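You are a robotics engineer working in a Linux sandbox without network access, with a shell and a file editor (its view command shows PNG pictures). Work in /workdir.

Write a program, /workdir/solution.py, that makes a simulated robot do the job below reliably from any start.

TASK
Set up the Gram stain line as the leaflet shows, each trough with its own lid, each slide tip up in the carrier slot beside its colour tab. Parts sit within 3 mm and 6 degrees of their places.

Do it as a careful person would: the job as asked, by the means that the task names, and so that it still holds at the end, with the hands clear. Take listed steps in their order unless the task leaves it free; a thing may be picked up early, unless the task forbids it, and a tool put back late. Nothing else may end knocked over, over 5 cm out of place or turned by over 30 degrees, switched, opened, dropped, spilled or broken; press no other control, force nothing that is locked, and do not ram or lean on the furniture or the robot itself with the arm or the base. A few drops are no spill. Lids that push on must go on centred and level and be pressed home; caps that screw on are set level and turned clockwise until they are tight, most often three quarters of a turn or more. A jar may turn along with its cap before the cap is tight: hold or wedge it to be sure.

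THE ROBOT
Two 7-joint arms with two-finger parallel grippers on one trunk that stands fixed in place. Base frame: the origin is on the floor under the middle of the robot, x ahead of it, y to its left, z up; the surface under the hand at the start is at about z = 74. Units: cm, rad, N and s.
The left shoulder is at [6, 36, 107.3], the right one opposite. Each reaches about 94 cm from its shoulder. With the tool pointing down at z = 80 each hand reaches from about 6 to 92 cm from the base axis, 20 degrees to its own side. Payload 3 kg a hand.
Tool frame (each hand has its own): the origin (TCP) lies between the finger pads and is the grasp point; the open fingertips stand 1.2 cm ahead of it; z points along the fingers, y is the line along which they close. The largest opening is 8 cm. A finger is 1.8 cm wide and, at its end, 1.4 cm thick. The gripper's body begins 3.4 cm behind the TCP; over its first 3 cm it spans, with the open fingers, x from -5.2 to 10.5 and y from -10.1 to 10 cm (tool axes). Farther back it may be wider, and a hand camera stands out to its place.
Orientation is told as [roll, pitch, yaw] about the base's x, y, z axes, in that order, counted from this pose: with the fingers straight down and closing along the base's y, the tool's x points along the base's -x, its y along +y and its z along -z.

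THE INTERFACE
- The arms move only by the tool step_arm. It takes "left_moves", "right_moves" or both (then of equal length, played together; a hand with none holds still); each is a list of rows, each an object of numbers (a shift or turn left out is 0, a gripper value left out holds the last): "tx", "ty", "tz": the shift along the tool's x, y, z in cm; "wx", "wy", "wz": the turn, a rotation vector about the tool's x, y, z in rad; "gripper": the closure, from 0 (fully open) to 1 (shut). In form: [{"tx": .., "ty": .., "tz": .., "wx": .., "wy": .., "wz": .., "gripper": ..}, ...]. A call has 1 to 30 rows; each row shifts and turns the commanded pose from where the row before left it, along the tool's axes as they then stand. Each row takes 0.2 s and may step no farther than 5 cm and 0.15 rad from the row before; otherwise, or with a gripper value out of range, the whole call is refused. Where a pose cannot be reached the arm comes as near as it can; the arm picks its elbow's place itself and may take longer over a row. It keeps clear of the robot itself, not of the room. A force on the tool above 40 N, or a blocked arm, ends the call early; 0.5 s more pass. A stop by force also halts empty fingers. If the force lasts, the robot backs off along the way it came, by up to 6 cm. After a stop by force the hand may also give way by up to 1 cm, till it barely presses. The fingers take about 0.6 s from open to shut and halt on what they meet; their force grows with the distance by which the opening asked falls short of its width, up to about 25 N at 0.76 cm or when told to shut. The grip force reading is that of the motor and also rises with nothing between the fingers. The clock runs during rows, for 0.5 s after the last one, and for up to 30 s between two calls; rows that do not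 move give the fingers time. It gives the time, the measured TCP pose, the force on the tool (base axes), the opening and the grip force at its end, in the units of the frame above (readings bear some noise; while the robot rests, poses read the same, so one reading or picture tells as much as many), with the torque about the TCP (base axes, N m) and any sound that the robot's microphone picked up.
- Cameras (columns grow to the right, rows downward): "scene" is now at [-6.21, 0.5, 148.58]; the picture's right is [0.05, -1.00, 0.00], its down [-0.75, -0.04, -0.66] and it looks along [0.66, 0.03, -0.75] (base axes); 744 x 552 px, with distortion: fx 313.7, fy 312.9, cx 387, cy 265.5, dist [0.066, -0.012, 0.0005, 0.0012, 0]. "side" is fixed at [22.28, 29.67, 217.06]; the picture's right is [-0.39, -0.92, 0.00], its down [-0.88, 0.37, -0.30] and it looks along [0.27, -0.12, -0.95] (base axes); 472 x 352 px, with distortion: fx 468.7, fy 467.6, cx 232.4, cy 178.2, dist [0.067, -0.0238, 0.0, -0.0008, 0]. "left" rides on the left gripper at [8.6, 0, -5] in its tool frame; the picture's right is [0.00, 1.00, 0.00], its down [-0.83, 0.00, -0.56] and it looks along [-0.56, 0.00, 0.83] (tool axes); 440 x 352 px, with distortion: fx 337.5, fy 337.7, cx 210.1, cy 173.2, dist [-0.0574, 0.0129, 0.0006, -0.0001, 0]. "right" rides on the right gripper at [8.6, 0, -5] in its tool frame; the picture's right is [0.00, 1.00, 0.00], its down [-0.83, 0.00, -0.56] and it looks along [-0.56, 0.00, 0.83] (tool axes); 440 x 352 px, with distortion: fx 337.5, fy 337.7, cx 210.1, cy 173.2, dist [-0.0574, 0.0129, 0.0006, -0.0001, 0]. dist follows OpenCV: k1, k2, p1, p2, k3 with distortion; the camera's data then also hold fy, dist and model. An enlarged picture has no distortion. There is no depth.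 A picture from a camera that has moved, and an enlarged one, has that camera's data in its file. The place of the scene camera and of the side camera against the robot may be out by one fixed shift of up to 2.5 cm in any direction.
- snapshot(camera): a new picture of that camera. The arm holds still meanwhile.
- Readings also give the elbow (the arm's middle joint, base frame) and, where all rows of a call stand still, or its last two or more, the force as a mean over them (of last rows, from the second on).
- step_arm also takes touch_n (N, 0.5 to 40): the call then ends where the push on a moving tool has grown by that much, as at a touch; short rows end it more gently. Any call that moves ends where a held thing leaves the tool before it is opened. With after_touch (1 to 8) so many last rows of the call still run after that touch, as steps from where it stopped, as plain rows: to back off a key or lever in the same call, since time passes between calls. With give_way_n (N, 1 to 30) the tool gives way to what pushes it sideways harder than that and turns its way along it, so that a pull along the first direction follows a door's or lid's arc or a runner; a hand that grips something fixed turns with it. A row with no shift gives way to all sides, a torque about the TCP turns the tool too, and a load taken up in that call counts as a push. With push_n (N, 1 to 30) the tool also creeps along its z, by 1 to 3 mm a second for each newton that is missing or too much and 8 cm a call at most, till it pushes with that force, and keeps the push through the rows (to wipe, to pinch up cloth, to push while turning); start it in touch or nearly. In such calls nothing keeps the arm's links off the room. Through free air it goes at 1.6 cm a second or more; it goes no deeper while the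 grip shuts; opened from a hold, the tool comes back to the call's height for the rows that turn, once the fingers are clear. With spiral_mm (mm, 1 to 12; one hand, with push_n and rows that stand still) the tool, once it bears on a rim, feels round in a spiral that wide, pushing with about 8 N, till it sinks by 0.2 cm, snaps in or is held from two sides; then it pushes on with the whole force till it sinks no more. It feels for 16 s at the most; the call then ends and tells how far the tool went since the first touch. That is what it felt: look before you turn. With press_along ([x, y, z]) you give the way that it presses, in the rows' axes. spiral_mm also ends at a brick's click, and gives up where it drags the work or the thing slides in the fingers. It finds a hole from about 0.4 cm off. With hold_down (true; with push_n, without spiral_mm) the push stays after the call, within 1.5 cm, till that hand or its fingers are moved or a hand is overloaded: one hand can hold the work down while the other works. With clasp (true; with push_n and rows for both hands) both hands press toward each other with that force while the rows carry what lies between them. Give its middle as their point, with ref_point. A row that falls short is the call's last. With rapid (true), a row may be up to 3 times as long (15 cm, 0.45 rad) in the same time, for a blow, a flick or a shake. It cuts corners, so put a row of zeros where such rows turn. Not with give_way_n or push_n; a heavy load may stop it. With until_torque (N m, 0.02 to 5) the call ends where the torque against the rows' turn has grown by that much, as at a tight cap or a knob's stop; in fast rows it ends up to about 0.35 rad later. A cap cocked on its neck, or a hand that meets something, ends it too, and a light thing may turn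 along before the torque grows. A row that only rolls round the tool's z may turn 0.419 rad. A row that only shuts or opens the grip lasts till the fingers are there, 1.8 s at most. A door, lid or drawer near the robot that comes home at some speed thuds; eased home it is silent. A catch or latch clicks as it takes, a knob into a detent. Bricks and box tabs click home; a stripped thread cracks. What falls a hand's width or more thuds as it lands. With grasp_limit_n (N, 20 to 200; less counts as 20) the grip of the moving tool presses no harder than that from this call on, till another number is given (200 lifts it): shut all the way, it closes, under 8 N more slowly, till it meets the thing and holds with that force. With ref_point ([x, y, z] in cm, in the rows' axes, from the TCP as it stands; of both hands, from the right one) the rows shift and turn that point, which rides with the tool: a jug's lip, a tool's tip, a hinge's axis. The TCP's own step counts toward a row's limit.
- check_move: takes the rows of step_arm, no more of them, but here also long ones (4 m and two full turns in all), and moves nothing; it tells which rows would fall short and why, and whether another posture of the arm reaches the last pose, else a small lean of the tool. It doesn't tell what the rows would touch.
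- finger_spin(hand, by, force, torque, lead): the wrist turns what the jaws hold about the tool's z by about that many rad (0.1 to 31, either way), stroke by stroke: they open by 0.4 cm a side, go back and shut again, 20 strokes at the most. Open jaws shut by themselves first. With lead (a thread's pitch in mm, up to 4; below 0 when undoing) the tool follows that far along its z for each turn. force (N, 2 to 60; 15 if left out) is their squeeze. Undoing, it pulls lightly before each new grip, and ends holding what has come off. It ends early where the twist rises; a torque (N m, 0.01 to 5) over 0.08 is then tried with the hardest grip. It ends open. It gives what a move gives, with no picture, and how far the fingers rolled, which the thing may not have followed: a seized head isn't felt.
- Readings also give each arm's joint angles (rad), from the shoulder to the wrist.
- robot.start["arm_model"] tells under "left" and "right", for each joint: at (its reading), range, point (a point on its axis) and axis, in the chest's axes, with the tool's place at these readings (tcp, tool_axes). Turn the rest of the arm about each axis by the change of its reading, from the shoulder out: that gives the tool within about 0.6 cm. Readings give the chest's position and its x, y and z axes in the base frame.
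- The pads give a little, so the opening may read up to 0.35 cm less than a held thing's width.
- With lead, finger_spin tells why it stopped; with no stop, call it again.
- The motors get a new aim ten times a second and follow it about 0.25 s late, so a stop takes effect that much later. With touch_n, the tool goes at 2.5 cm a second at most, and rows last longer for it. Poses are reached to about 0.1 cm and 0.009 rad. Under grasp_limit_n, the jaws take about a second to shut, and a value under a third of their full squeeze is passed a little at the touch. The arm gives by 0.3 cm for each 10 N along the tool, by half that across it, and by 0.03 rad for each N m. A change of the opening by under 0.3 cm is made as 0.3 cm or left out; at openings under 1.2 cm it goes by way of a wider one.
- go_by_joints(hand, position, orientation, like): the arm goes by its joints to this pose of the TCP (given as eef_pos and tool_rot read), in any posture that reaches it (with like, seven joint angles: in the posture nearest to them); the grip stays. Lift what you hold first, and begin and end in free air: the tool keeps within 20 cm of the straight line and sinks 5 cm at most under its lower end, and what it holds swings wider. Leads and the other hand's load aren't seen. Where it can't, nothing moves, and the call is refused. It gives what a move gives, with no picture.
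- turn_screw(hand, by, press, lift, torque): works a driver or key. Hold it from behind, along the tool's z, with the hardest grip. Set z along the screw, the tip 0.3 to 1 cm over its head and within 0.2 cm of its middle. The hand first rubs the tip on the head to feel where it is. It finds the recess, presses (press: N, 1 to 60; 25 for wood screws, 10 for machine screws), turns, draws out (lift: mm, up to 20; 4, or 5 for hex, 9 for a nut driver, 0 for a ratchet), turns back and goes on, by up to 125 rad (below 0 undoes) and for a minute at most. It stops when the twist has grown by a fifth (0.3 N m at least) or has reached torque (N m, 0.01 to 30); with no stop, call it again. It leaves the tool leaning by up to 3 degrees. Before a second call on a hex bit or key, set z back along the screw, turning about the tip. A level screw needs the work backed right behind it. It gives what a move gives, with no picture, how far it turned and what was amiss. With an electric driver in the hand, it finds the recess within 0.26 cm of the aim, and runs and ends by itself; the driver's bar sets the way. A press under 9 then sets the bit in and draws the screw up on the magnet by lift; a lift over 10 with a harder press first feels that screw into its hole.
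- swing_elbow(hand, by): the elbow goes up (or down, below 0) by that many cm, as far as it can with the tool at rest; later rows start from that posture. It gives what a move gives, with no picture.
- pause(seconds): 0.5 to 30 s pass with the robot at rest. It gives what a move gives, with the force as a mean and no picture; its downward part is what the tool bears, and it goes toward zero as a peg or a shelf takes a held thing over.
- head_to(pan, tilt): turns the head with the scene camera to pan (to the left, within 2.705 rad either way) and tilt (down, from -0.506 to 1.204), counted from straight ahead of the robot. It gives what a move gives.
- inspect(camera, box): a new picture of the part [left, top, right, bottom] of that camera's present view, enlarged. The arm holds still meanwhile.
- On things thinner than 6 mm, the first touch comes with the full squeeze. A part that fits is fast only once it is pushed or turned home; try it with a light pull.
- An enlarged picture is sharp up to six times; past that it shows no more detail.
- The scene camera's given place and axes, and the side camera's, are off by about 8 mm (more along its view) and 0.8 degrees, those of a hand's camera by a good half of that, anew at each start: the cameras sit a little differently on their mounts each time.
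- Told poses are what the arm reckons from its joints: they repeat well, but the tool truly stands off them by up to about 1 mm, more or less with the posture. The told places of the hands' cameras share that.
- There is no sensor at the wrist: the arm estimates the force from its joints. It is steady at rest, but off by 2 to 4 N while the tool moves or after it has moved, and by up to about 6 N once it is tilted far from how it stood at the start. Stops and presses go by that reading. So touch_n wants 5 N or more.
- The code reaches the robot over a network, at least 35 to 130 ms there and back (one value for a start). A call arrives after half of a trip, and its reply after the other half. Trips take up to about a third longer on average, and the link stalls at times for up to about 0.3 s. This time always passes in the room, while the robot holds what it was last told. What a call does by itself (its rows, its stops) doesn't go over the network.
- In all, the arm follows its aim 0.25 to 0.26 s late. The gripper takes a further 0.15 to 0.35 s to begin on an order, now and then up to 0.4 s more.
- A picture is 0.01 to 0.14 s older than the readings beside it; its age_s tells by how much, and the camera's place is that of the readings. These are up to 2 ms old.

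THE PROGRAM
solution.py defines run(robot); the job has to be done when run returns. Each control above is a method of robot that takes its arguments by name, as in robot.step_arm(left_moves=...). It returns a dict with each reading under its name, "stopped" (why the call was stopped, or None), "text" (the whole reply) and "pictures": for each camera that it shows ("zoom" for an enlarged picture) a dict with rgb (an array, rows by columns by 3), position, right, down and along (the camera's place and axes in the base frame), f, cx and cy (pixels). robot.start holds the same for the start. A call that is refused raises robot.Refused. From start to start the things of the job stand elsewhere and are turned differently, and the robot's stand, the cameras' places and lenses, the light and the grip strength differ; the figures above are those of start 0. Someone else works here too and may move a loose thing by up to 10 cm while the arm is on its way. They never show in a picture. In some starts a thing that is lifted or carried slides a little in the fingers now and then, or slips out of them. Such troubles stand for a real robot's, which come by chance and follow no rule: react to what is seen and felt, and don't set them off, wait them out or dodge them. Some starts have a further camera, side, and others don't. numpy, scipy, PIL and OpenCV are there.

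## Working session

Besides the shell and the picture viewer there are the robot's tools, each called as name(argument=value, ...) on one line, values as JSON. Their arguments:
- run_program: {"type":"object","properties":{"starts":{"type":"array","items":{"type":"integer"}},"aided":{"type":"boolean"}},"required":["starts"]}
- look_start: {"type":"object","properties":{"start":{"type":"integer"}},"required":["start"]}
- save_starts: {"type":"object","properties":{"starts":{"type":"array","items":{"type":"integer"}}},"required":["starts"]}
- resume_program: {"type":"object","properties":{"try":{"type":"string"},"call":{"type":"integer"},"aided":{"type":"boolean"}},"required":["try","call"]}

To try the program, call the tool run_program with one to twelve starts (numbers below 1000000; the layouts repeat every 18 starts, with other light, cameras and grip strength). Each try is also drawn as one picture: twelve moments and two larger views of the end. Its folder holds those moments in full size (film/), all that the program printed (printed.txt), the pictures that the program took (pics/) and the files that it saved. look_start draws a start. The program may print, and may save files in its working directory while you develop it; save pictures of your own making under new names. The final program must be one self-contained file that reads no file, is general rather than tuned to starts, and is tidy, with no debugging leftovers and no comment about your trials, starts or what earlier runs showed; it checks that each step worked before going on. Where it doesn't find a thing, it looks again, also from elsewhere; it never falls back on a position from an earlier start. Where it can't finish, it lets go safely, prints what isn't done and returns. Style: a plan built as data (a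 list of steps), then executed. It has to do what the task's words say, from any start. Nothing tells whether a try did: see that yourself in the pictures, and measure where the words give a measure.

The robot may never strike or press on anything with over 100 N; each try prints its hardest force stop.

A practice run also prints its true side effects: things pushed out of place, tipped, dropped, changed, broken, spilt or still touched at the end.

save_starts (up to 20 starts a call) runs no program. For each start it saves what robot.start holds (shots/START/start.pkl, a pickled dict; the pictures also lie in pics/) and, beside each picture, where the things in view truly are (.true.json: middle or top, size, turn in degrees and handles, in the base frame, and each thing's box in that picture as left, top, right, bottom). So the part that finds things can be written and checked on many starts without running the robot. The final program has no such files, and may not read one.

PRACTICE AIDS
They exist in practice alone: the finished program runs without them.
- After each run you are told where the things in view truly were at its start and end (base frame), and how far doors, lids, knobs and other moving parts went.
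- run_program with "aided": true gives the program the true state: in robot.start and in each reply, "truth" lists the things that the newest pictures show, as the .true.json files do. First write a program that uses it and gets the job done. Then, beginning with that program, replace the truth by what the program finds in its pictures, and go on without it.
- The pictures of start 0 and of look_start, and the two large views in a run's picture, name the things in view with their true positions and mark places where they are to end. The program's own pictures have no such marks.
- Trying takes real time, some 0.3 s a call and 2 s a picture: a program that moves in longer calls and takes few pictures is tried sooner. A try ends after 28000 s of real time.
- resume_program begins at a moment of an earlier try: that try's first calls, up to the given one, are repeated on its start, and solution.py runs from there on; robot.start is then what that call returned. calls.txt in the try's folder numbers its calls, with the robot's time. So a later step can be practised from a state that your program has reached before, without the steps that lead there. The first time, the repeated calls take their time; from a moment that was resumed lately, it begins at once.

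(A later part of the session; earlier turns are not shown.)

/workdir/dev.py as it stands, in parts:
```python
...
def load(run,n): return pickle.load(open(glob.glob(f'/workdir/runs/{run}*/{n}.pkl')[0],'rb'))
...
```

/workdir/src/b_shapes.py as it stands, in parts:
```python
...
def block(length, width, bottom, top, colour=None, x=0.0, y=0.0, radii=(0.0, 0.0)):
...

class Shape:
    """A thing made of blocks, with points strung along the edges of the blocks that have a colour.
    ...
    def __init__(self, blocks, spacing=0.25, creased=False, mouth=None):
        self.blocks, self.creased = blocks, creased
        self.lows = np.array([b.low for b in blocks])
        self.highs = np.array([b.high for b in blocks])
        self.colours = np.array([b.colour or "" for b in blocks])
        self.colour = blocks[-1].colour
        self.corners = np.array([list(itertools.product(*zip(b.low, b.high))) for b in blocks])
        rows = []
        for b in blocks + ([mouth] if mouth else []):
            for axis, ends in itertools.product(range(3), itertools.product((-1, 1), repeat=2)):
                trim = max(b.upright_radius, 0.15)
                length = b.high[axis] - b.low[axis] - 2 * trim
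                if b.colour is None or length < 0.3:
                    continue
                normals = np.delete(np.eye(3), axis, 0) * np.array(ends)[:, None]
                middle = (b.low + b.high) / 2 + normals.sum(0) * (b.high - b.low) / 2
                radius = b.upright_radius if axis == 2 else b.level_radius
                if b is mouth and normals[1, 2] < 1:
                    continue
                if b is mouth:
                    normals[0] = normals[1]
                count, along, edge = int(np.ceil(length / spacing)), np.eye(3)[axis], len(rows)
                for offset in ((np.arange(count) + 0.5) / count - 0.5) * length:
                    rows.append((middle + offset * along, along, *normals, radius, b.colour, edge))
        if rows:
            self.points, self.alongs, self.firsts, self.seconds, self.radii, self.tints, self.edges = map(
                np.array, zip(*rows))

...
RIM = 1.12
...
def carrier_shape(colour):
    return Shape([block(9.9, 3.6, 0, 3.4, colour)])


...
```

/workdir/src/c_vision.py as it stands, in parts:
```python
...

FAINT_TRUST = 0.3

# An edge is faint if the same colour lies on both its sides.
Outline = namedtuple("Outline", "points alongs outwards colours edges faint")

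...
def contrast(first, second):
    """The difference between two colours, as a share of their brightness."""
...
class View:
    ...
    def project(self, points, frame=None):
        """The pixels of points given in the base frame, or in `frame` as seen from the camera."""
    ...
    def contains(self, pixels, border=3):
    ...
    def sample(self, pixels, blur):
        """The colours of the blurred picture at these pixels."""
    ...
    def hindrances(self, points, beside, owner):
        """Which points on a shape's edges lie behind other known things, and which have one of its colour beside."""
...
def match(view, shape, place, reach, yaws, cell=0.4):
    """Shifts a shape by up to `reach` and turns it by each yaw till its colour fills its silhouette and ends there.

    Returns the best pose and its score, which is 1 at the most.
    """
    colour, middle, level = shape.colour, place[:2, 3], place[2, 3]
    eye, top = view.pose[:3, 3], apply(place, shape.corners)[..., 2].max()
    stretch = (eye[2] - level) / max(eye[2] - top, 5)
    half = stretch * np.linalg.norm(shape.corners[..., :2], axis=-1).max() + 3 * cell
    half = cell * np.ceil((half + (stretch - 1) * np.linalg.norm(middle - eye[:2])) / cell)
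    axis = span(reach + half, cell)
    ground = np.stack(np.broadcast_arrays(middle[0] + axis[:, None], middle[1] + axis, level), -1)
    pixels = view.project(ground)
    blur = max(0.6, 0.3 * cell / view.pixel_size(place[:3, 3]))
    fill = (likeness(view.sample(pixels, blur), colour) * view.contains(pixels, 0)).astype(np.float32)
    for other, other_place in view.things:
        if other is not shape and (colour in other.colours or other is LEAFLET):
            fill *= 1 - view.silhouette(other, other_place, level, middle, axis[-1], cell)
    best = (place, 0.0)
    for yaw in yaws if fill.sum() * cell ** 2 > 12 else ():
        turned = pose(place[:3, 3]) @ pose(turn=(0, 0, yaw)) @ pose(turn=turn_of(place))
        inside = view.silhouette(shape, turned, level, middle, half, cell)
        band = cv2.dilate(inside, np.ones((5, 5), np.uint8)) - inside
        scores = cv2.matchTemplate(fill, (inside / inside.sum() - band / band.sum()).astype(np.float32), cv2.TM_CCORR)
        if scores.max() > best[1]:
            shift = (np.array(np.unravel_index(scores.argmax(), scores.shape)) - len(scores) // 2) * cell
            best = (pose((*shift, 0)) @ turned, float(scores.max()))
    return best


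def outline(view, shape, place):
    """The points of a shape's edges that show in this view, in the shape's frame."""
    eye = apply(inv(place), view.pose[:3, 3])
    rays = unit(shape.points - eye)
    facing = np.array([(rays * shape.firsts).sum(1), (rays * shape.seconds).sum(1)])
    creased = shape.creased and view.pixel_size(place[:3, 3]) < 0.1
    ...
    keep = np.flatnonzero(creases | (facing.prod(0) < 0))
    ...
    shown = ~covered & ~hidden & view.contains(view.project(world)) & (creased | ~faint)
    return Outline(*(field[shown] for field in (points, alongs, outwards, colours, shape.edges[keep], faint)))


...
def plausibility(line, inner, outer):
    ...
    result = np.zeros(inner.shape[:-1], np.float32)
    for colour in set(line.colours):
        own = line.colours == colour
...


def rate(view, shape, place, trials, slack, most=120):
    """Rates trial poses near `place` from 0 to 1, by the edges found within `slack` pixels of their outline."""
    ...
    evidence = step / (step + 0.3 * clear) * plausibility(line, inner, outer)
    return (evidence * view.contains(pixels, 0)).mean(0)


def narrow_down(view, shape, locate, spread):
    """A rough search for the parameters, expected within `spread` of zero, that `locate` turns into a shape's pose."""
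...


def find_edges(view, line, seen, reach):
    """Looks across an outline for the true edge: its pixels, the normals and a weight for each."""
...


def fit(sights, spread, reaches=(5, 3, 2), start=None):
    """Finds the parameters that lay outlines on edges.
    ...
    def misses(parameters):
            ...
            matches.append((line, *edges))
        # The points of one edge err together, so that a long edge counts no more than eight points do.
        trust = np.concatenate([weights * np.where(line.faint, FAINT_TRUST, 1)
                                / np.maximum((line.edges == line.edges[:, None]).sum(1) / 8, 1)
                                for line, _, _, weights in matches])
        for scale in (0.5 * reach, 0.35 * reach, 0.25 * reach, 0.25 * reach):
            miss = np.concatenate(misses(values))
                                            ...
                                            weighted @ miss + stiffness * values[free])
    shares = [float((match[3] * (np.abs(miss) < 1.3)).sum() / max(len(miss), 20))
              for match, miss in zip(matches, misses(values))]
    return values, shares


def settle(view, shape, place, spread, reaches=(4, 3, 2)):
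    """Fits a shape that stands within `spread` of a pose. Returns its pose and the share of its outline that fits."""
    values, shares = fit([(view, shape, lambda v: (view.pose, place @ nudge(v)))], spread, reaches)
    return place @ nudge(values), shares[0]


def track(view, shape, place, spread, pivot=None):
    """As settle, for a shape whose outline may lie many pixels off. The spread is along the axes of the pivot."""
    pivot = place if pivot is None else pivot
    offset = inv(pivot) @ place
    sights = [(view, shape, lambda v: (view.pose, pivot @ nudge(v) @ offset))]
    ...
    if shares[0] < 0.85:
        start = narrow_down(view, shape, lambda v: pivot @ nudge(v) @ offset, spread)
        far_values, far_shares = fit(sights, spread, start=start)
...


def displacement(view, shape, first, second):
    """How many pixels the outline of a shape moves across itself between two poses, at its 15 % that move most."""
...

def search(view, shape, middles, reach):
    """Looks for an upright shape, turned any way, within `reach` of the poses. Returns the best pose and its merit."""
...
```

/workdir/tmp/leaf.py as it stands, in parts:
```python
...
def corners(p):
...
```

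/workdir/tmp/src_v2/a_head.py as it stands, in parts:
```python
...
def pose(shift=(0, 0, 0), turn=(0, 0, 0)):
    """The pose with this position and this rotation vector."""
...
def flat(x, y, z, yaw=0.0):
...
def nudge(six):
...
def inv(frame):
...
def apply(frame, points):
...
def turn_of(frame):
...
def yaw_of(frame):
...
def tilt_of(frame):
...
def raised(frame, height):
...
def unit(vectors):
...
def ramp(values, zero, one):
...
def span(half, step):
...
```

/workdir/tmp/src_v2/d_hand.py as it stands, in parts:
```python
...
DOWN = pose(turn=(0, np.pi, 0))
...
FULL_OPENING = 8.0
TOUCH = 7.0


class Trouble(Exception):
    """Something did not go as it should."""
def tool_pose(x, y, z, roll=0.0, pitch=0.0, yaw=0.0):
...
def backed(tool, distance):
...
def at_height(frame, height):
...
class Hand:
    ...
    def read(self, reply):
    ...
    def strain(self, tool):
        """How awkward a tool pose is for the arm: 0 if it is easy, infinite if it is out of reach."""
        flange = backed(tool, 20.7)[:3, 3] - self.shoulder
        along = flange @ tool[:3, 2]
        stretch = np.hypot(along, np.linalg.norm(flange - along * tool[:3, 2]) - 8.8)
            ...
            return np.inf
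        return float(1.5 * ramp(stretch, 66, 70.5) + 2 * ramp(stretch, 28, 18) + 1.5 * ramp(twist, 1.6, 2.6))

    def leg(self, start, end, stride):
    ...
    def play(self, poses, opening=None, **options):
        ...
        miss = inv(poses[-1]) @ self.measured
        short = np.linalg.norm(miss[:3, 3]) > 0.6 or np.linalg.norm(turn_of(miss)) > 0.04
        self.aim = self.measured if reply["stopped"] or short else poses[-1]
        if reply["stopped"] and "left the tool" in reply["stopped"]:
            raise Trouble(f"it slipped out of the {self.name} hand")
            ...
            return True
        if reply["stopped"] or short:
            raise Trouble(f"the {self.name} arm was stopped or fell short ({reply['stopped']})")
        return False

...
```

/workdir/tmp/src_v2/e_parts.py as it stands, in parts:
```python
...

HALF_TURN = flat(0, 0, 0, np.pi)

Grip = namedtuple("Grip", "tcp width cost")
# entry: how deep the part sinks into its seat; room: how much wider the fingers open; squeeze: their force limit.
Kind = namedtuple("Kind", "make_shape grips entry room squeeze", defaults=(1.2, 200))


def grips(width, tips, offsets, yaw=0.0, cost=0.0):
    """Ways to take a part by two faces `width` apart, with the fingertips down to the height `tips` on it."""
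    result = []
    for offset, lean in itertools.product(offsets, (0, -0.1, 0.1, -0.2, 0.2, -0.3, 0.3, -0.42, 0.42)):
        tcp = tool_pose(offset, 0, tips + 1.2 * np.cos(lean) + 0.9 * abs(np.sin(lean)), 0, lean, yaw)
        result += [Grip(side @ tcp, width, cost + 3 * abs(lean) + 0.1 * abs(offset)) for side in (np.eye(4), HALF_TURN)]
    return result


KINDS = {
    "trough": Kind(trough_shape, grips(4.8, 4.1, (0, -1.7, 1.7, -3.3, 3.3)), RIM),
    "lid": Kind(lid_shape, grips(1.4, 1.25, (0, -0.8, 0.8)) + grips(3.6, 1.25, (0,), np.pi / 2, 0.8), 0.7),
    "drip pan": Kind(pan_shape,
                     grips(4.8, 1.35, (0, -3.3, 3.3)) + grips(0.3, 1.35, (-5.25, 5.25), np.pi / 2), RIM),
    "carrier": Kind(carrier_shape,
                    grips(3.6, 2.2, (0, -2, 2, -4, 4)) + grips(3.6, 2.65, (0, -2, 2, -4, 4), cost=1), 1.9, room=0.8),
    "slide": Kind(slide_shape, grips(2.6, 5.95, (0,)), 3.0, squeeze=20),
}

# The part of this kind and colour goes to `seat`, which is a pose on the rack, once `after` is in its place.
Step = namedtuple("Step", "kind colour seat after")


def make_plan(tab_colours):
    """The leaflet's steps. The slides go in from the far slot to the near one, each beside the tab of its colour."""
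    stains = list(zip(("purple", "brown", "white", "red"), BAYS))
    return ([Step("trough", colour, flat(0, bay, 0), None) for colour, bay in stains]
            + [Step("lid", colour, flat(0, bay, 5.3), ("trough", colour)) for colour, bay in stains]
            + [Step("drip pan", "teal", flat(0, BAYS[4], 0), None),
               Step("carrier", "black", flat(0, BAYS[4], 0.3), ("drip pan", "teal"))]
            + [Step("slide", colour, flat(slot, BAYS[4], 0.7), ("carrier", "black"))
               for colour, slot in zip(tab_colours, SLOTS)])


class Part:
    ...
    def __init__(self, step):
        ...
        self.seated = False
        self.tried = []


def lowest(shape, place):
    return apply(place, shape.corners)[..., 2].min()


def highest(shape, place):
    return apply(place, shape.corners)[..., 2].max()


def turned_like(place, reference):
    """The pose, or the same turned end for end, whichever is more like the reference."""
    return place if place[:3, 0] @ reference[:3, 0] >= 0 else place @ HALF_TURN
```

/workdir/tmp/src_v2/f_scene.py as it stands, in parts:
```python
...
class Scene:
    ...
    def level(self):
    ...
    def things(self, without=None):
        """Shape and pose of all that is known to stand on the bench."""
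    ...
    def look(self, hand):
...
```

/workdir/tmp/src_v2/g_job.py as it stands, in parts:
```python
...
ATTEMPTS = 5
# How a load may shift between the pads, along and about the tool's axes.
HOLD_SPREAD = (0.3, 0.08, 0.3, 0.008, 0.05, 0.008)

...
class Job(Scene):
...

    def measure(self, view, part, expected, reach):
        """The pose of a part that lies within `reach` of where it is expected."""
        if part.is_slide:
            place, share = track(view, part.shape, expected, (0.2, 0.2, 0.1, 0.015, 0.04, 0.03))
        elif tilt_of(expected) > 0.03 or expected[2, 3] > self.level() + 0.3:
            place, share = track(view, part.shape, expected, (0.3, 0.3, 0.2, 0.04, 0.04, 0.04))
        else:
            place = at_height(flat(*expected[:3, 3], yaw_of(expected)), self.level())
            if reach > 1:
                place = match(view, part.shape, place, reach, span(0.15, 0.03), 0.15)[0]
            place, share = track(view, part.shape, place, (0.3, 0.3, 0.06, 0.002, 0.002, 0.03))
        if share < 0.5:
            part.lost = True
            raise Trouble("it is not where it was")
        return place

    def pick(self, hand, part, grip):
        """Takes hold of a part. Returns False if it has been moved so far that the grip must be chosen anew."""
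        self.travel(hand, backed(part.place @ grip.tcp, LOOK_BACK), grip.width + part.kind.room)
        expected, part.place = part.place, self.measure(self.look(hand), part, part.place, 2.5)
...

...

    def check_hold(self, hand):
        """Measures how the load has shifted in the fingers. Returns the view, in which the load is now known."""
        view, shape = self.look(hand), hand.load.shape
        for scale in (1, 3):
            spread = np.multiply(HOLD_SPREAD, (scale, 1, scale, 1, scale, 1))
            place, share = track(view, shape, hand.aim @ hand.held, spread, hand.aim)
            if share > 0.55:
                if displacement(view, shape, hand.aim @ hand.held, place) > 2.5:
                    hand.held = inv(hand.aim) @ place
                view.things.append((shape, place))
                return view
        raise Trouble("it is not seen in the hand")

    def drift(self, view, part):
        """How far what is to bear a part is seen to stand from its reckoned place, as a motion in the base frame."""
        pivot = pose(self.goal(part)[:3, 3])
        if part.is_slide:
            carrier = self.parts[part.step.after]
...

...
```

View /workdir/tmp/m0.png

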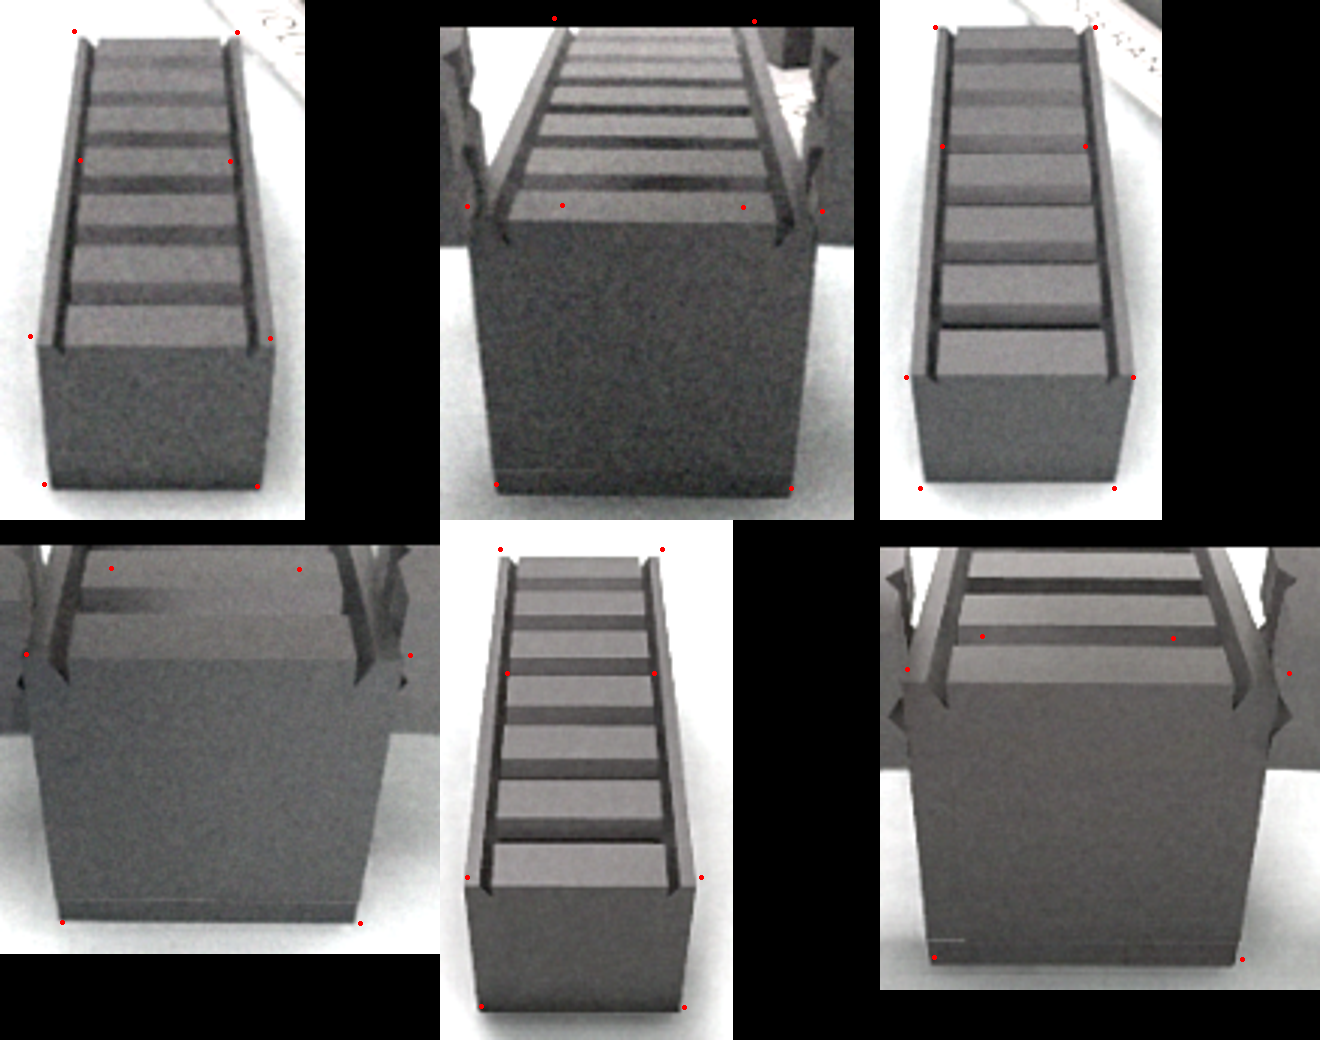

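```bash
cd /workdir && python - <<'E'
p='src/b_shapes.py'; s=open(p).read()
s=s.replace('return Shape([block(9.9, 3.6, 0, 3.4, colour)])','return Shape([block(9.9, 3.6, 0, 3.4, colour)], creased=True)')
open(p,'w').write(s)
p='src/c_vision.py'; s=open(p).read()
s=s.replace('''FAINT_TRUST = 0.3

# An edge is faint if the same colour lies on both its sides.
Outline = namedtuple("Outline", "points alongs outwards colours edges faint")''','''# An edge is faint if the same colour lies on both its sides. `worth` is how much each point counts.
Outline = namedtuple("Outline", "points alongs outwards colours faint worth")''')
s=s.replace('''    return Outline(*(field[shown] for field in (points, alongs, outwards, colours, shape.edges[keep], faint)))
''','''    # The points of one edge err together, so that a long edge counts no more than eight points do.
    edges = shape.edges[keep]
    worth = np.where(faint, 0.3, 1) / np.maximum(((edges == edges[:, None]) & shown).sum(1) / 8, 1)
    return Outline(*(field[shown] for field in (points, alongs, outwards, colours, faint, worth)))
''')
s=s.replace('''    return (evidence * view.contains(pixels, 0)).mean(0)''','''    return line.worth @ (evidence * view.contains(pixels, 0)) / line.worth.sum()''')
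a=s.index('        # The points of one edge err together, so that a long edge counts no more than eight points do.\n        trust'); b=s.index('        for scale in (0.5 * reach')
s=s[:a]+'''        trust = np.concatenate([weights * line.worth for line, _, _, weights in matches])
'''+s[b:]
a=s.index('    shares = [float('); b=s.index('    return values, shares')
s=s[:a]+'''    shares = [float(line.worth @ (weights * (np.abs(miss) < 1.4 + 1.2 * line.faint)) / max(line.worth.sum(), 10))
              for (line, _, _, weights), miss in zip(matches, misses(values))]
'''+s[b:]
open(p,'w').write(s)

p='src/g_job.py'; s=open(p).read()
s=s.replace('''# How a load may shift between the pads, along and about the tool's axes.
HOLD_SPREAD = (0.3, 0.08, 0.3, 0.008, 0.05, 0.008)''','''# How a load may shift between the pads: mostly down, and round the line along which they close.
HOLD_SPREAD = (0.1, 0.06, 0.4, 0.008, 0.03, 0.008)''')
a=s.index('    def measure(self'); b=s.index('    def pick(self')
s=s[:a]+'''    def measure(self, view, part, expected, reach):
        """The pose of a part that lies within `reach` of where it is expected."""
        if part.is_slide:
            place, share = track(view, part.shape, expected, (0.2, 0.2, 0.1, 0.015, 0.04, 0.03))
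        elif tilt_of(expected) > 0.03 or expected[2, 3] > self.level() + 0.3:
            place, share = track(view, part.shape, expected, (0.3, 0.3, 0.2, 0.04, 0.04, 0.04))
        else:
            starts = [at_height(flat(*expected[:3, 3], yaw_of(expected)), self.level())]
            if reach:
                starts.append(match(view, part.shape, starts[0], reach, span(0.15, 0.03), 0.15)[0])
            play = 0.3 if reach else 0.15
            place, share = max((track(view, part.shape, start, (play, play, 0.06, 0.002, 0.002, 0.03))
                                for start in starts), key=lambda found: found[1])
        if share < 0.5:
            part.lost = True
            raise Trouble("it is not where it was")
        return place

'''+s[b:]
a=s.index('    def check_hold(self'); b=s.index('    def drift(self')
s=s[:a]+'''    def check_hold(self, hand):
        """Measures how the load has shifted in the fingers. Returns the view, in which the load is now known."""
        view, shape = self.look(hand), hand.load.shape
        place = hand.aim @ hand.held
        if outline(view, shape, place).worth.sum() > 12:
            pivot = flat(*hand.aim[:3, 3], np.arctan2(-hand.aim[0, 1], hand.aim[1, 1]))
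            seen, share = track(view, shape, place, HOLD_SPREAD, pivot)
            if share < 0.5:
                seen, share = track(view, shape, place, np.multiply(HOLD_SPREAD, (6, 1, 2, 1, 5, 1)), pivot)
            if share < 0.5:
                raise Trouble("it is not seen in the hand")
            if displacement(view, shape, place, seen) > 2.5:
                hand.held = inv(hand.aim) @ seen
        view.things.append((shape, hand.aim @ hand.held))
        return view

'''+s[b:]
open(p,'w').write(s)
E
sed -i 's/set(line.colours)/set(line.colours)/' src/c_vision.py; grep -n "shares\[0\] < 0.85" src/c_vision.py; time ./py tmp/bench.py trough,lid,pan,carrier,slide
```

```text
288:    if shares[0] < 0.85:
trough   hover n 60 xy 0.10 0.19 0.88 z -0.07 0.22 tilt 0.0 share 0.73 0.78 0.89 5:57
trough   grip  n 52 xy 0.09 0.18 0.20 z -0.07 0.24 tilt 1.0 share 0.66 0.74 0.80 
trough   hold  n122 xy 0.10 0.15 0.23 z -0.08 0.26 tilt 2.6 share 0.75 0.81 0.89 1:132 1:135 2:122
trough   seat  n 47 xy 0.11 0.17 0.22 z -0.02 0.15 tilt 0.0 share 0.90 0.93 0.98 
lid      hover n 54 xy 0.10 0.17 0.31 z -0.07 0.20 tilt 0.1 share 0.83 0.93 0.99 8:108 8:155
lid      grip  n 54 xy 0.10 0.20 0.69 z -0.08 0.21 tilt 0.1 share 0.62 0.77 0.90 8:142
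lid      hold  n121 xy 0.10 0.19 0.61 z -0.09 0.43 tilt 4.0 share 0.66 0.79 0.95 10:162 10:165 11:184 11:191 8:144 8:146 8:149
lid      seat  n 46 xy 0.12 0.20 0.36 z -0.02 0.15 tilt 0.0 share 0.84 0.90 1.00 8:152 8:166
drip pan hover n 34 xy 0.12 0.16 0.18 z -0.08 0.21 tilt 0.0 share 0.65 0.83 0.95 
drip pan grip  n 30 xy 0.14 0.21 0.50 z -0.03 0.15 tilt 0.0 share 0.69 0.77 0.86 9:223
drip pan hold  n 81 xy 0.11 0.25 0.33 z -0.05 0.44 tilt 3.1 share 0.65 0.80 0.91 3:229 4:188 4:190 8:176 8:205 8:208 8:237 8:239 8:241 8:243 9:238
drip pan seat  n 11 xy 0.13 0.18 0.20 z -0.01 0.14 tilt 0.0 share 0.93 0.96 0.98 
carrier  hover n 16 xy 0.10 0.14 0.17 z -0.05 0.12 tilt 0.0 share 0.95 0.97 1.00 
carrier  grip  n 16 xy 0.10 0.13 0.17 z -0.05 0.11 tilt 1.0 share 0.87 0.92 0.99 
carrier  hold  n 24 xy 0.09 0.15 0.22 z -0.05 0.16 tilt 0.7 share 0.10 0.74 0.90 1:283(it is not se)
carrier  seat  n 10 xy 0.13 0.15 0.17 z -0.12 0.24 tilt 0.0 share 0.91 0.92 0.95 
slide    hover n 60 xy 0.11 0.18 0.27 z -0.04 0.15 tilt 1.5 share 0.79 0.92 0.95 
slide    grip  n 60 xy 0.11 0.17 0.20 z -0.06 0.18 tilt 2.8 share 0.70 0.83 0.98 1:382 13:253 3:293 3:324 4:309 6:242 6:272
slide    hold  n126 xy 0.10 0.17 0.28 z -0.06 0.20 tilt 2.3 share 0.79 0.94 0.99 1:324 1:326 1:386 2:313 13:213 13:215 13:227 13:229 13:257 13:287 3:297 3:300 3:326 3:328 5:258 5:260 5:262 6:276
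slide    seat  n 60 xy 0.15 0.28 0.38 z -0.12 0.24 tilt 2.0 share 0.93 0.98 1.00 10:330 10:363 11:333 11:365 13:219 13:247 13:261 13:277 13:293 3:318 3:346 3:364 4:257 5:205 5:233 5:248 6:282 6:297 6:311 9:288 9:332
real	2m14.892s
user	4m6.251s
sys	0m4.688s
```

```bash
cd /workdir && ./py tmp/bench.py trough,lid,pan 8:142,205 9:223 11:191 1:132 4:188
```

```text
(no output)
```

View /workdir/tmp/m0.png

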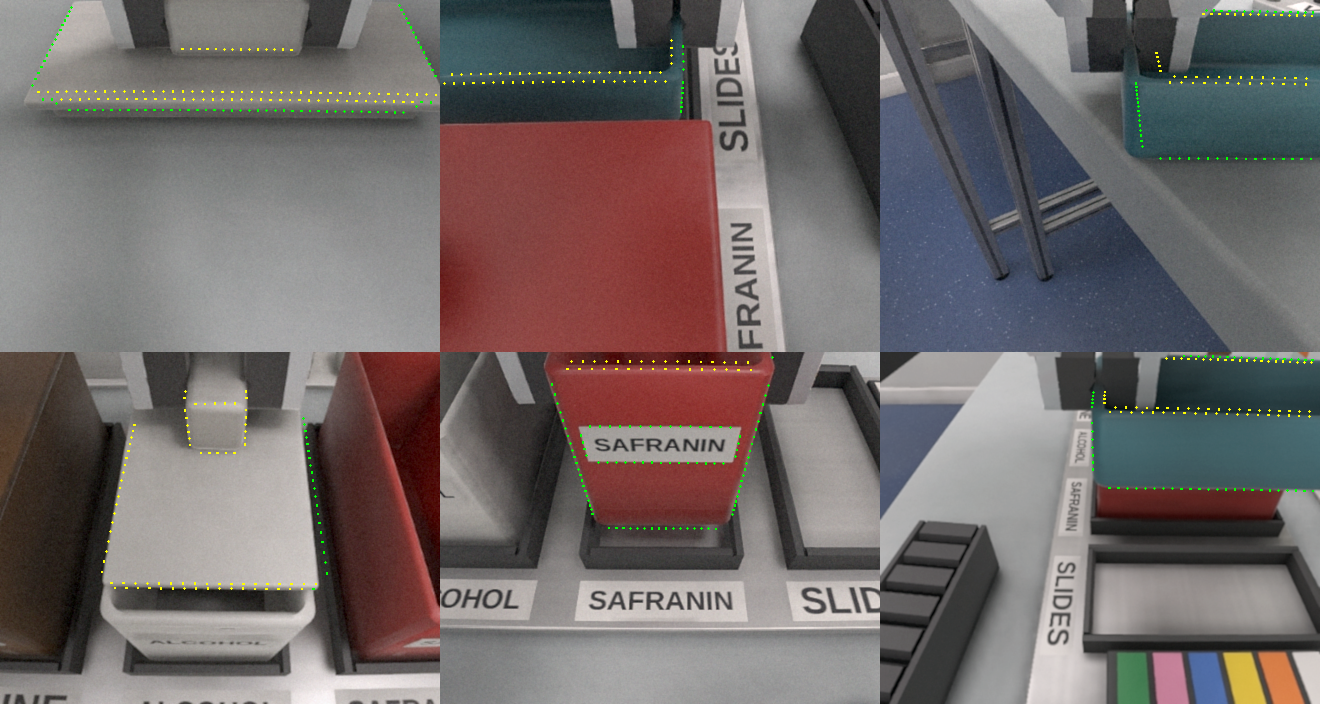

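```bash
cd /workdir && python - <<'E'
# ---------- shapes
p='src/b_shapes.py'; s=open(p).read()
s=s.replace('''        self.colour = blocks[-1].colour
''','''        self.colour = blocks[-1].colour
        self.size = self.highs.max(0) - self.lows.min(0)
        self.middle = pose((self.highs.max(0) + self.lows.min(0)) / 2)
''')
open(p,'w').write(s)

# ---------- vision
p='src/c_vision.py'; s=open(p).read()
s=s.replace('''    half = stretch * np.linalg.norm(shape.corners[..., :2], axis=-1).max() + 3 * cell
''','''    half = stretch * np.linalg.norm(apply(place, shape.corners)[..., :2] - middle, axis=-1).max() + 3 * cell
''')
a=s.index('def narrow_down('); b=s.index('def find_edges(')
s=s[:a]+'''def narrow_down(views, shape, locate, spread, rounds=4):
    """A rough search for the parameters, expected within `spread` of zero, that `locate` turns into a shape's pose."""
    random = np.random.default_rng(0)
    best = np.zeros(len(spread))
    for width, slack in zip(np.geomspace(1.2, 0.6 / rounds, rounds), np.geomspace(7 + rounds / 2, 3, rounds)):
        trials = np.vstack([best, best + width * np.asarray(spread) * random.standard_normal((300, len(spread)))])
        places = np.array([locate(trial) for trial in trials])
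        scores = np.mean([rate(view, shape, places[0], places, slack) for view in views], 0)
        best = trials[(scores - 0.004 * ((trials / np.maximum(spread, 1e-6)) ** 2).sum(1)).argmax()]
    return best


'''+s[b:]
s=s.replace('start = narrow_down(view, shape,','start = narrow_down([view], shape,')
a=s.index('def search(')
s=s[:a]+'''def search(view, shape, places, reach, cell=0.5):
    """Looks for a shape within `reach` of the poses, turned any way. Returns the best pose and its merit."""
    half_turn = np.arange(12) * np.pi / 12
    leads = sorted((match(view, shape, place, reach, half_turn, cell) for place in places), key=lambda m: -m[1])
    best = (None, 0.0)
    for place, score in leads[:3]:
        if score > 0.25:
            place, score = match(view, shape, place, 1.5, span(0.2, 0.04), 0.25)
            place, share = settle(view, shape, place, (0.4, 0.4, 0, 0, 0, 0.05), (6, 4, 2))
            best = max(best, (place, score * share), key=lambda m: m[1])
    return best


def align(views, shape, place, spread, rounds=0):
    """Fits a shape to several views, with a spread along the base's axes. Returns its pose and the share that fits."""
    pivot = pose((place @ shape.middle)[:3, 3])
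    offset = inv(pivot) @ place
    start = narrow_down(views, shape, lambda v: pivot @ nudge(v) @ offset, spread, rounds) if rounds else None
    values, shares = fit([(view, shape, lambda v, view=view: (view.pose, pivot @ nudge(v) @ offset)) for view in views],
                         spread, (8, 5, 3, 2), start)
    place = pivot @ nudge(values) @ offset
    worths = [outline(view, shape, place).worth.sum() + 1e-6 for view in views]
    return place, float(np.dot(shares, worths) / max(sum(worths), 40))


def unevenness(views, shape, place):
    """How much detail the top face of a shape shows, as a mouth or slots do; None if it is not seen."""
    half = shape.size[:2] / 2 - 0.25
    points = apply(place, [(x, y, shape.size[2]) for x in span(half[0], 0.1) for y in span(half[1], 0.1)])
    results = []
    for view in views:
        pixels = view.project(points)
        shown = view.contains(pixels) & ~view.hindrances(points, points, shape)[0]
        if unit(view.pose[:3, 3] - points.mean(0)) @ place[:3, 2] > 0.3 and shown.mean() > 0.4:
            fine, coarse = (view.sample(pixels[shown], blur) for blur in (1.0, 2.4))
            results.append(contrast(fine, coarse).mean())
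    return max(results, default=None)
'''
s=s.replace('''def settle(view, shape, place, spread, reaches=(4, 3, 2)):
    """Fits a shape that stands within `spread` of a pose. Returns its pose and the share of its outline that fits."""
    values, shares = fit([(view, shape, lambda v: (view.pose, place @ nudge(v)))], spread, reaches)
    return place @ nudge(values), shares[0]
''','''def settle(view, shape, place, spread, reaches=(4, 3, 2), pivot=None):
    """Fits a shape that is within `spread` of a pose, along the axes of the pivot (by default level ones).

    Returns its pose and the share of its outline that fits.
    """
    pivot = flat(*place[:3, 3], yaw_of(place)) if pivot is None else pivot
    offset = inv(pivot) @ place
    values, shares = fit([(view, shape, lambda v: (view.pose, pivot @ nudge(v) @ offset))], spread, reaches)
    return pivot @ nudge(values) @ offset, shares[0]
''')
s=s.replace('''    """As settle, for a shape whose outline may lie many pixels off. The spread is along the axes of the pivot."""
    pivot = place if pivot is None else pivot
''','''    """As settle, for a shape whose outline may lie many pixels off."""
    pivot = flat(*place[:3, 3], yaw_of(place)) if pivot is None else pivot
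''')
open(p,'w').write(s)

# ---------- hand
p='src/d_hand.py'; s=open(p).read()
s=s.replace('''        flange = backed(tool, 20.7)[:3, 3] - self.shoulder
''','''        if -tool[2, 2] < np.cos(MOST_LEAN):
            return np.inf
        flange = tool[:3, 3] - 20.7 * tool[:3, 2] - self.shoulder
''')
s=s.replace('''        return float(1.5 * ramp(stretch, 66, 70.5) + 2 * ramp(stretch, 28, 18) + 1.5 * ramp(twist, 1.6, 2.6))''',
'''        return float(1.5 * ramp(stretch, 66, 70.5) + 2 * ramp(stretch, 28, 18) + 1.5 * ramp(twist, 1.6, 2.6)
                     + 1.5 * tilt_of(tool @ DOWN))''')
s=s.replace('TOUCH = 7.0\n','TOUCH = 7.0\nMOST_LEAN = 1.12\n')
s=s.replace('''        short = np.linalg.norm(miss[:3, 3]) > 0.6 or np.linalg.norm(turn_of(miss)) > 0.04
        self.aim = self.measured if reply["stopped"] or short else poses[-1]
''','''        short = max(np.linalg.norm(miss[:3, 3]), 15 * np.linalg.norm(turn_of(miss)))
        self.aim = self.measured if reply["stopped"] or short > 0.6 else poses[-1]
''')
s=s.replace('''        if reply["stopped"] or short:
''','''        if reply["stopped"] or short > 1.5:
''')
open(p,'w').write(s)

# ---------- parts
p='src/e_parts.py'; s=open(p).read()
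a=s.index('HALF_TURN = '); b=s.index('# The part of this kind')
s=s[:a]+'''HALF_TURN = flat(0, 0, 0, np.pi)
ON_END, ON_SIDE = pose(turn=(0, np.pi / 2, 0)), pose(turn=(np.pi / 2, 0, 0))

Grip = namedtuple("Grip", "tcp width cost")
# entry: how deep the part sinks into its seat; room: how much wider the fingers open; squeeze: their force limit.
Kind = namedtuple("Kind", "make_shape grips entry room squeeze", defaults=(1.2, 200))


def top_grips(width, tips, offsets, yaw=0.0, cost=0.0):
    """Ways to take a part by two faces `width` apart, with the fingertips down to the height `tips` on it."""
    result = []
    for offset, lean in itertools.product(offsets, (0, -0.1, 0.1, -0.2, 0.2, -0.3, 0.3, -0.42, 0.42)):
        tcp = tool_pose(offset, 0, tips + 1.2 * np.cos(lean) + 0.9 * abs(np.sin(lean)), 0, lean, yaw)
        result += [Grip(side @ tcp, width, cost + 0.1 * abs(offset)) for side in (np.eye(4), HALF_TURN)]
    return result


def box_grips(length, width, height, rolls=(np.eye(4), ON_SIDE)):
    """Ways to take a box that lies any way up, by two long faces, from all round their edges."""
    result = []
    for roll, angle in itertools.product(rolls, np.arange(24) * np.pi / 12):
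        _, across, deep = np.abs(roll[:3, :3] @ (length, width, height))
        for x, z in itertools.product((-1, 0, 1), repeat=2):
            if x * np.sin(angle) + z * np.cos(angle) > 0.6 * np.hypot(x, z) + 0.01:
                tcp = pose((x * (length / 2 - 0.8), 0, z * max(deep / 2 - 0.8, 0.6)), (0, angle, 0)) @ DOWN
                result += [Grip(pose((0, 0, height / 2)) @ roll @ tcp @ side, across, 3 + 0.3 * abs(x))
                           for side in (np.eye(4), HALF_TURN)]
    return result


def wall_grips(height):
    """Ways to take an open box by an end wall, with one finger in its mouth."""
    return [Grip(side @ pose((x, 0.35 * np.tan(lean), height - 0.6), (lean, 0, 0)) @ tool_pose(0, 0, 0, yaw=np.pi / 2),
                 0.3, 3) for x in (-5.25, 5.25) for lean in span(0.75, 0.15) for side in (np.eye(4), HALF_TURN)]


KINDS = {
    "trough": Kind(trough_shape, top_grips(4.8, 4.1, (0, -1.7, 1.7, -3.3, 3.3))
                   + box_grips(10.8, 4.8, 6.0) + wall_grips(6.0), RIM),
    "lid": Kind(lid_shape, top_grips(1.4, 1.25, (0, -0.8, 0.8)) + top_grips(3.6, 1.25, (0,), np.pi / 2, 0.8)
                + box_grips(10.8, 4.8, 1.7, [np.eye(4)]), 0.7),
    "drip pan": Kind(pan_shape, top_grips(4.8, 1.35, (0, -3.3, 3.3)) + top_grips(0.3, 1.35, (-5.25, 5.25), np.pi / 2)
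                     + box_grips(10.8, 4.8, 2.2) + wall_grips(2.2), RIM),
    "carrier": Kind(carrier_shape, top_grips(3.6, 2.2, (0, -2, 2, -4, 4))
                    + top_grips(3.6, 2.65, (0, -2, 2, -4, 4), cost=1) + box_grips(9.9, 3.6, 3.4), 1.9, room=0.8),
    "slide": Kind(slide_shape, top_grips(2.6, 5.95, (0,)), 3.0, squeeze=20),
}

'''+s[b:]
s=s.replace('''        self.tried = []

''','''        self.tried = []
        # The ways in which it can lie on the bench, in the order of how much it takes to set it upright.
        turns = [np.eye(4)] if step.kind in ("lid", "slide") else [np.eye(4), ON_END, ON_SIDE, ON_SIDE @ ON_SIDE]
        rests = [turn @ inv(self.shape.middle) for turn in turns]
        self.rests = [raised(rest, -lowest(self.shape, rest)) for rest in rests]

    def lie(self, place):
        """The number of the rest that a pose is nearest to, and the same pose laid quite flat in that rest."""
        options = [(number, rest @ side) for number, rest in enumerate(self.rests) for side in (np.eye(4), HALF_TURN)]
        number, rest = min(options, key=lambda option: tilt_of(place @ inv(option[1])))
        spot = place @ inv(rest)
        return number, flat(*spot[:3, 3], yaw_of(spot)) @ rest, tilt_of(spot), spot[2, 3]

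''',1)
open(p,'w').write(s)
E
grep -n "def lowest" -B4 src/e_parts.py
```

```text
87-        spot = place @ inv(rest)
88-        return number, flat(*spot[:3, 3], yaw_of(spot)) @ rest, tilt_of(spot), spot[2, 3]
89-
90-
91:def lowest(shape, place):
```

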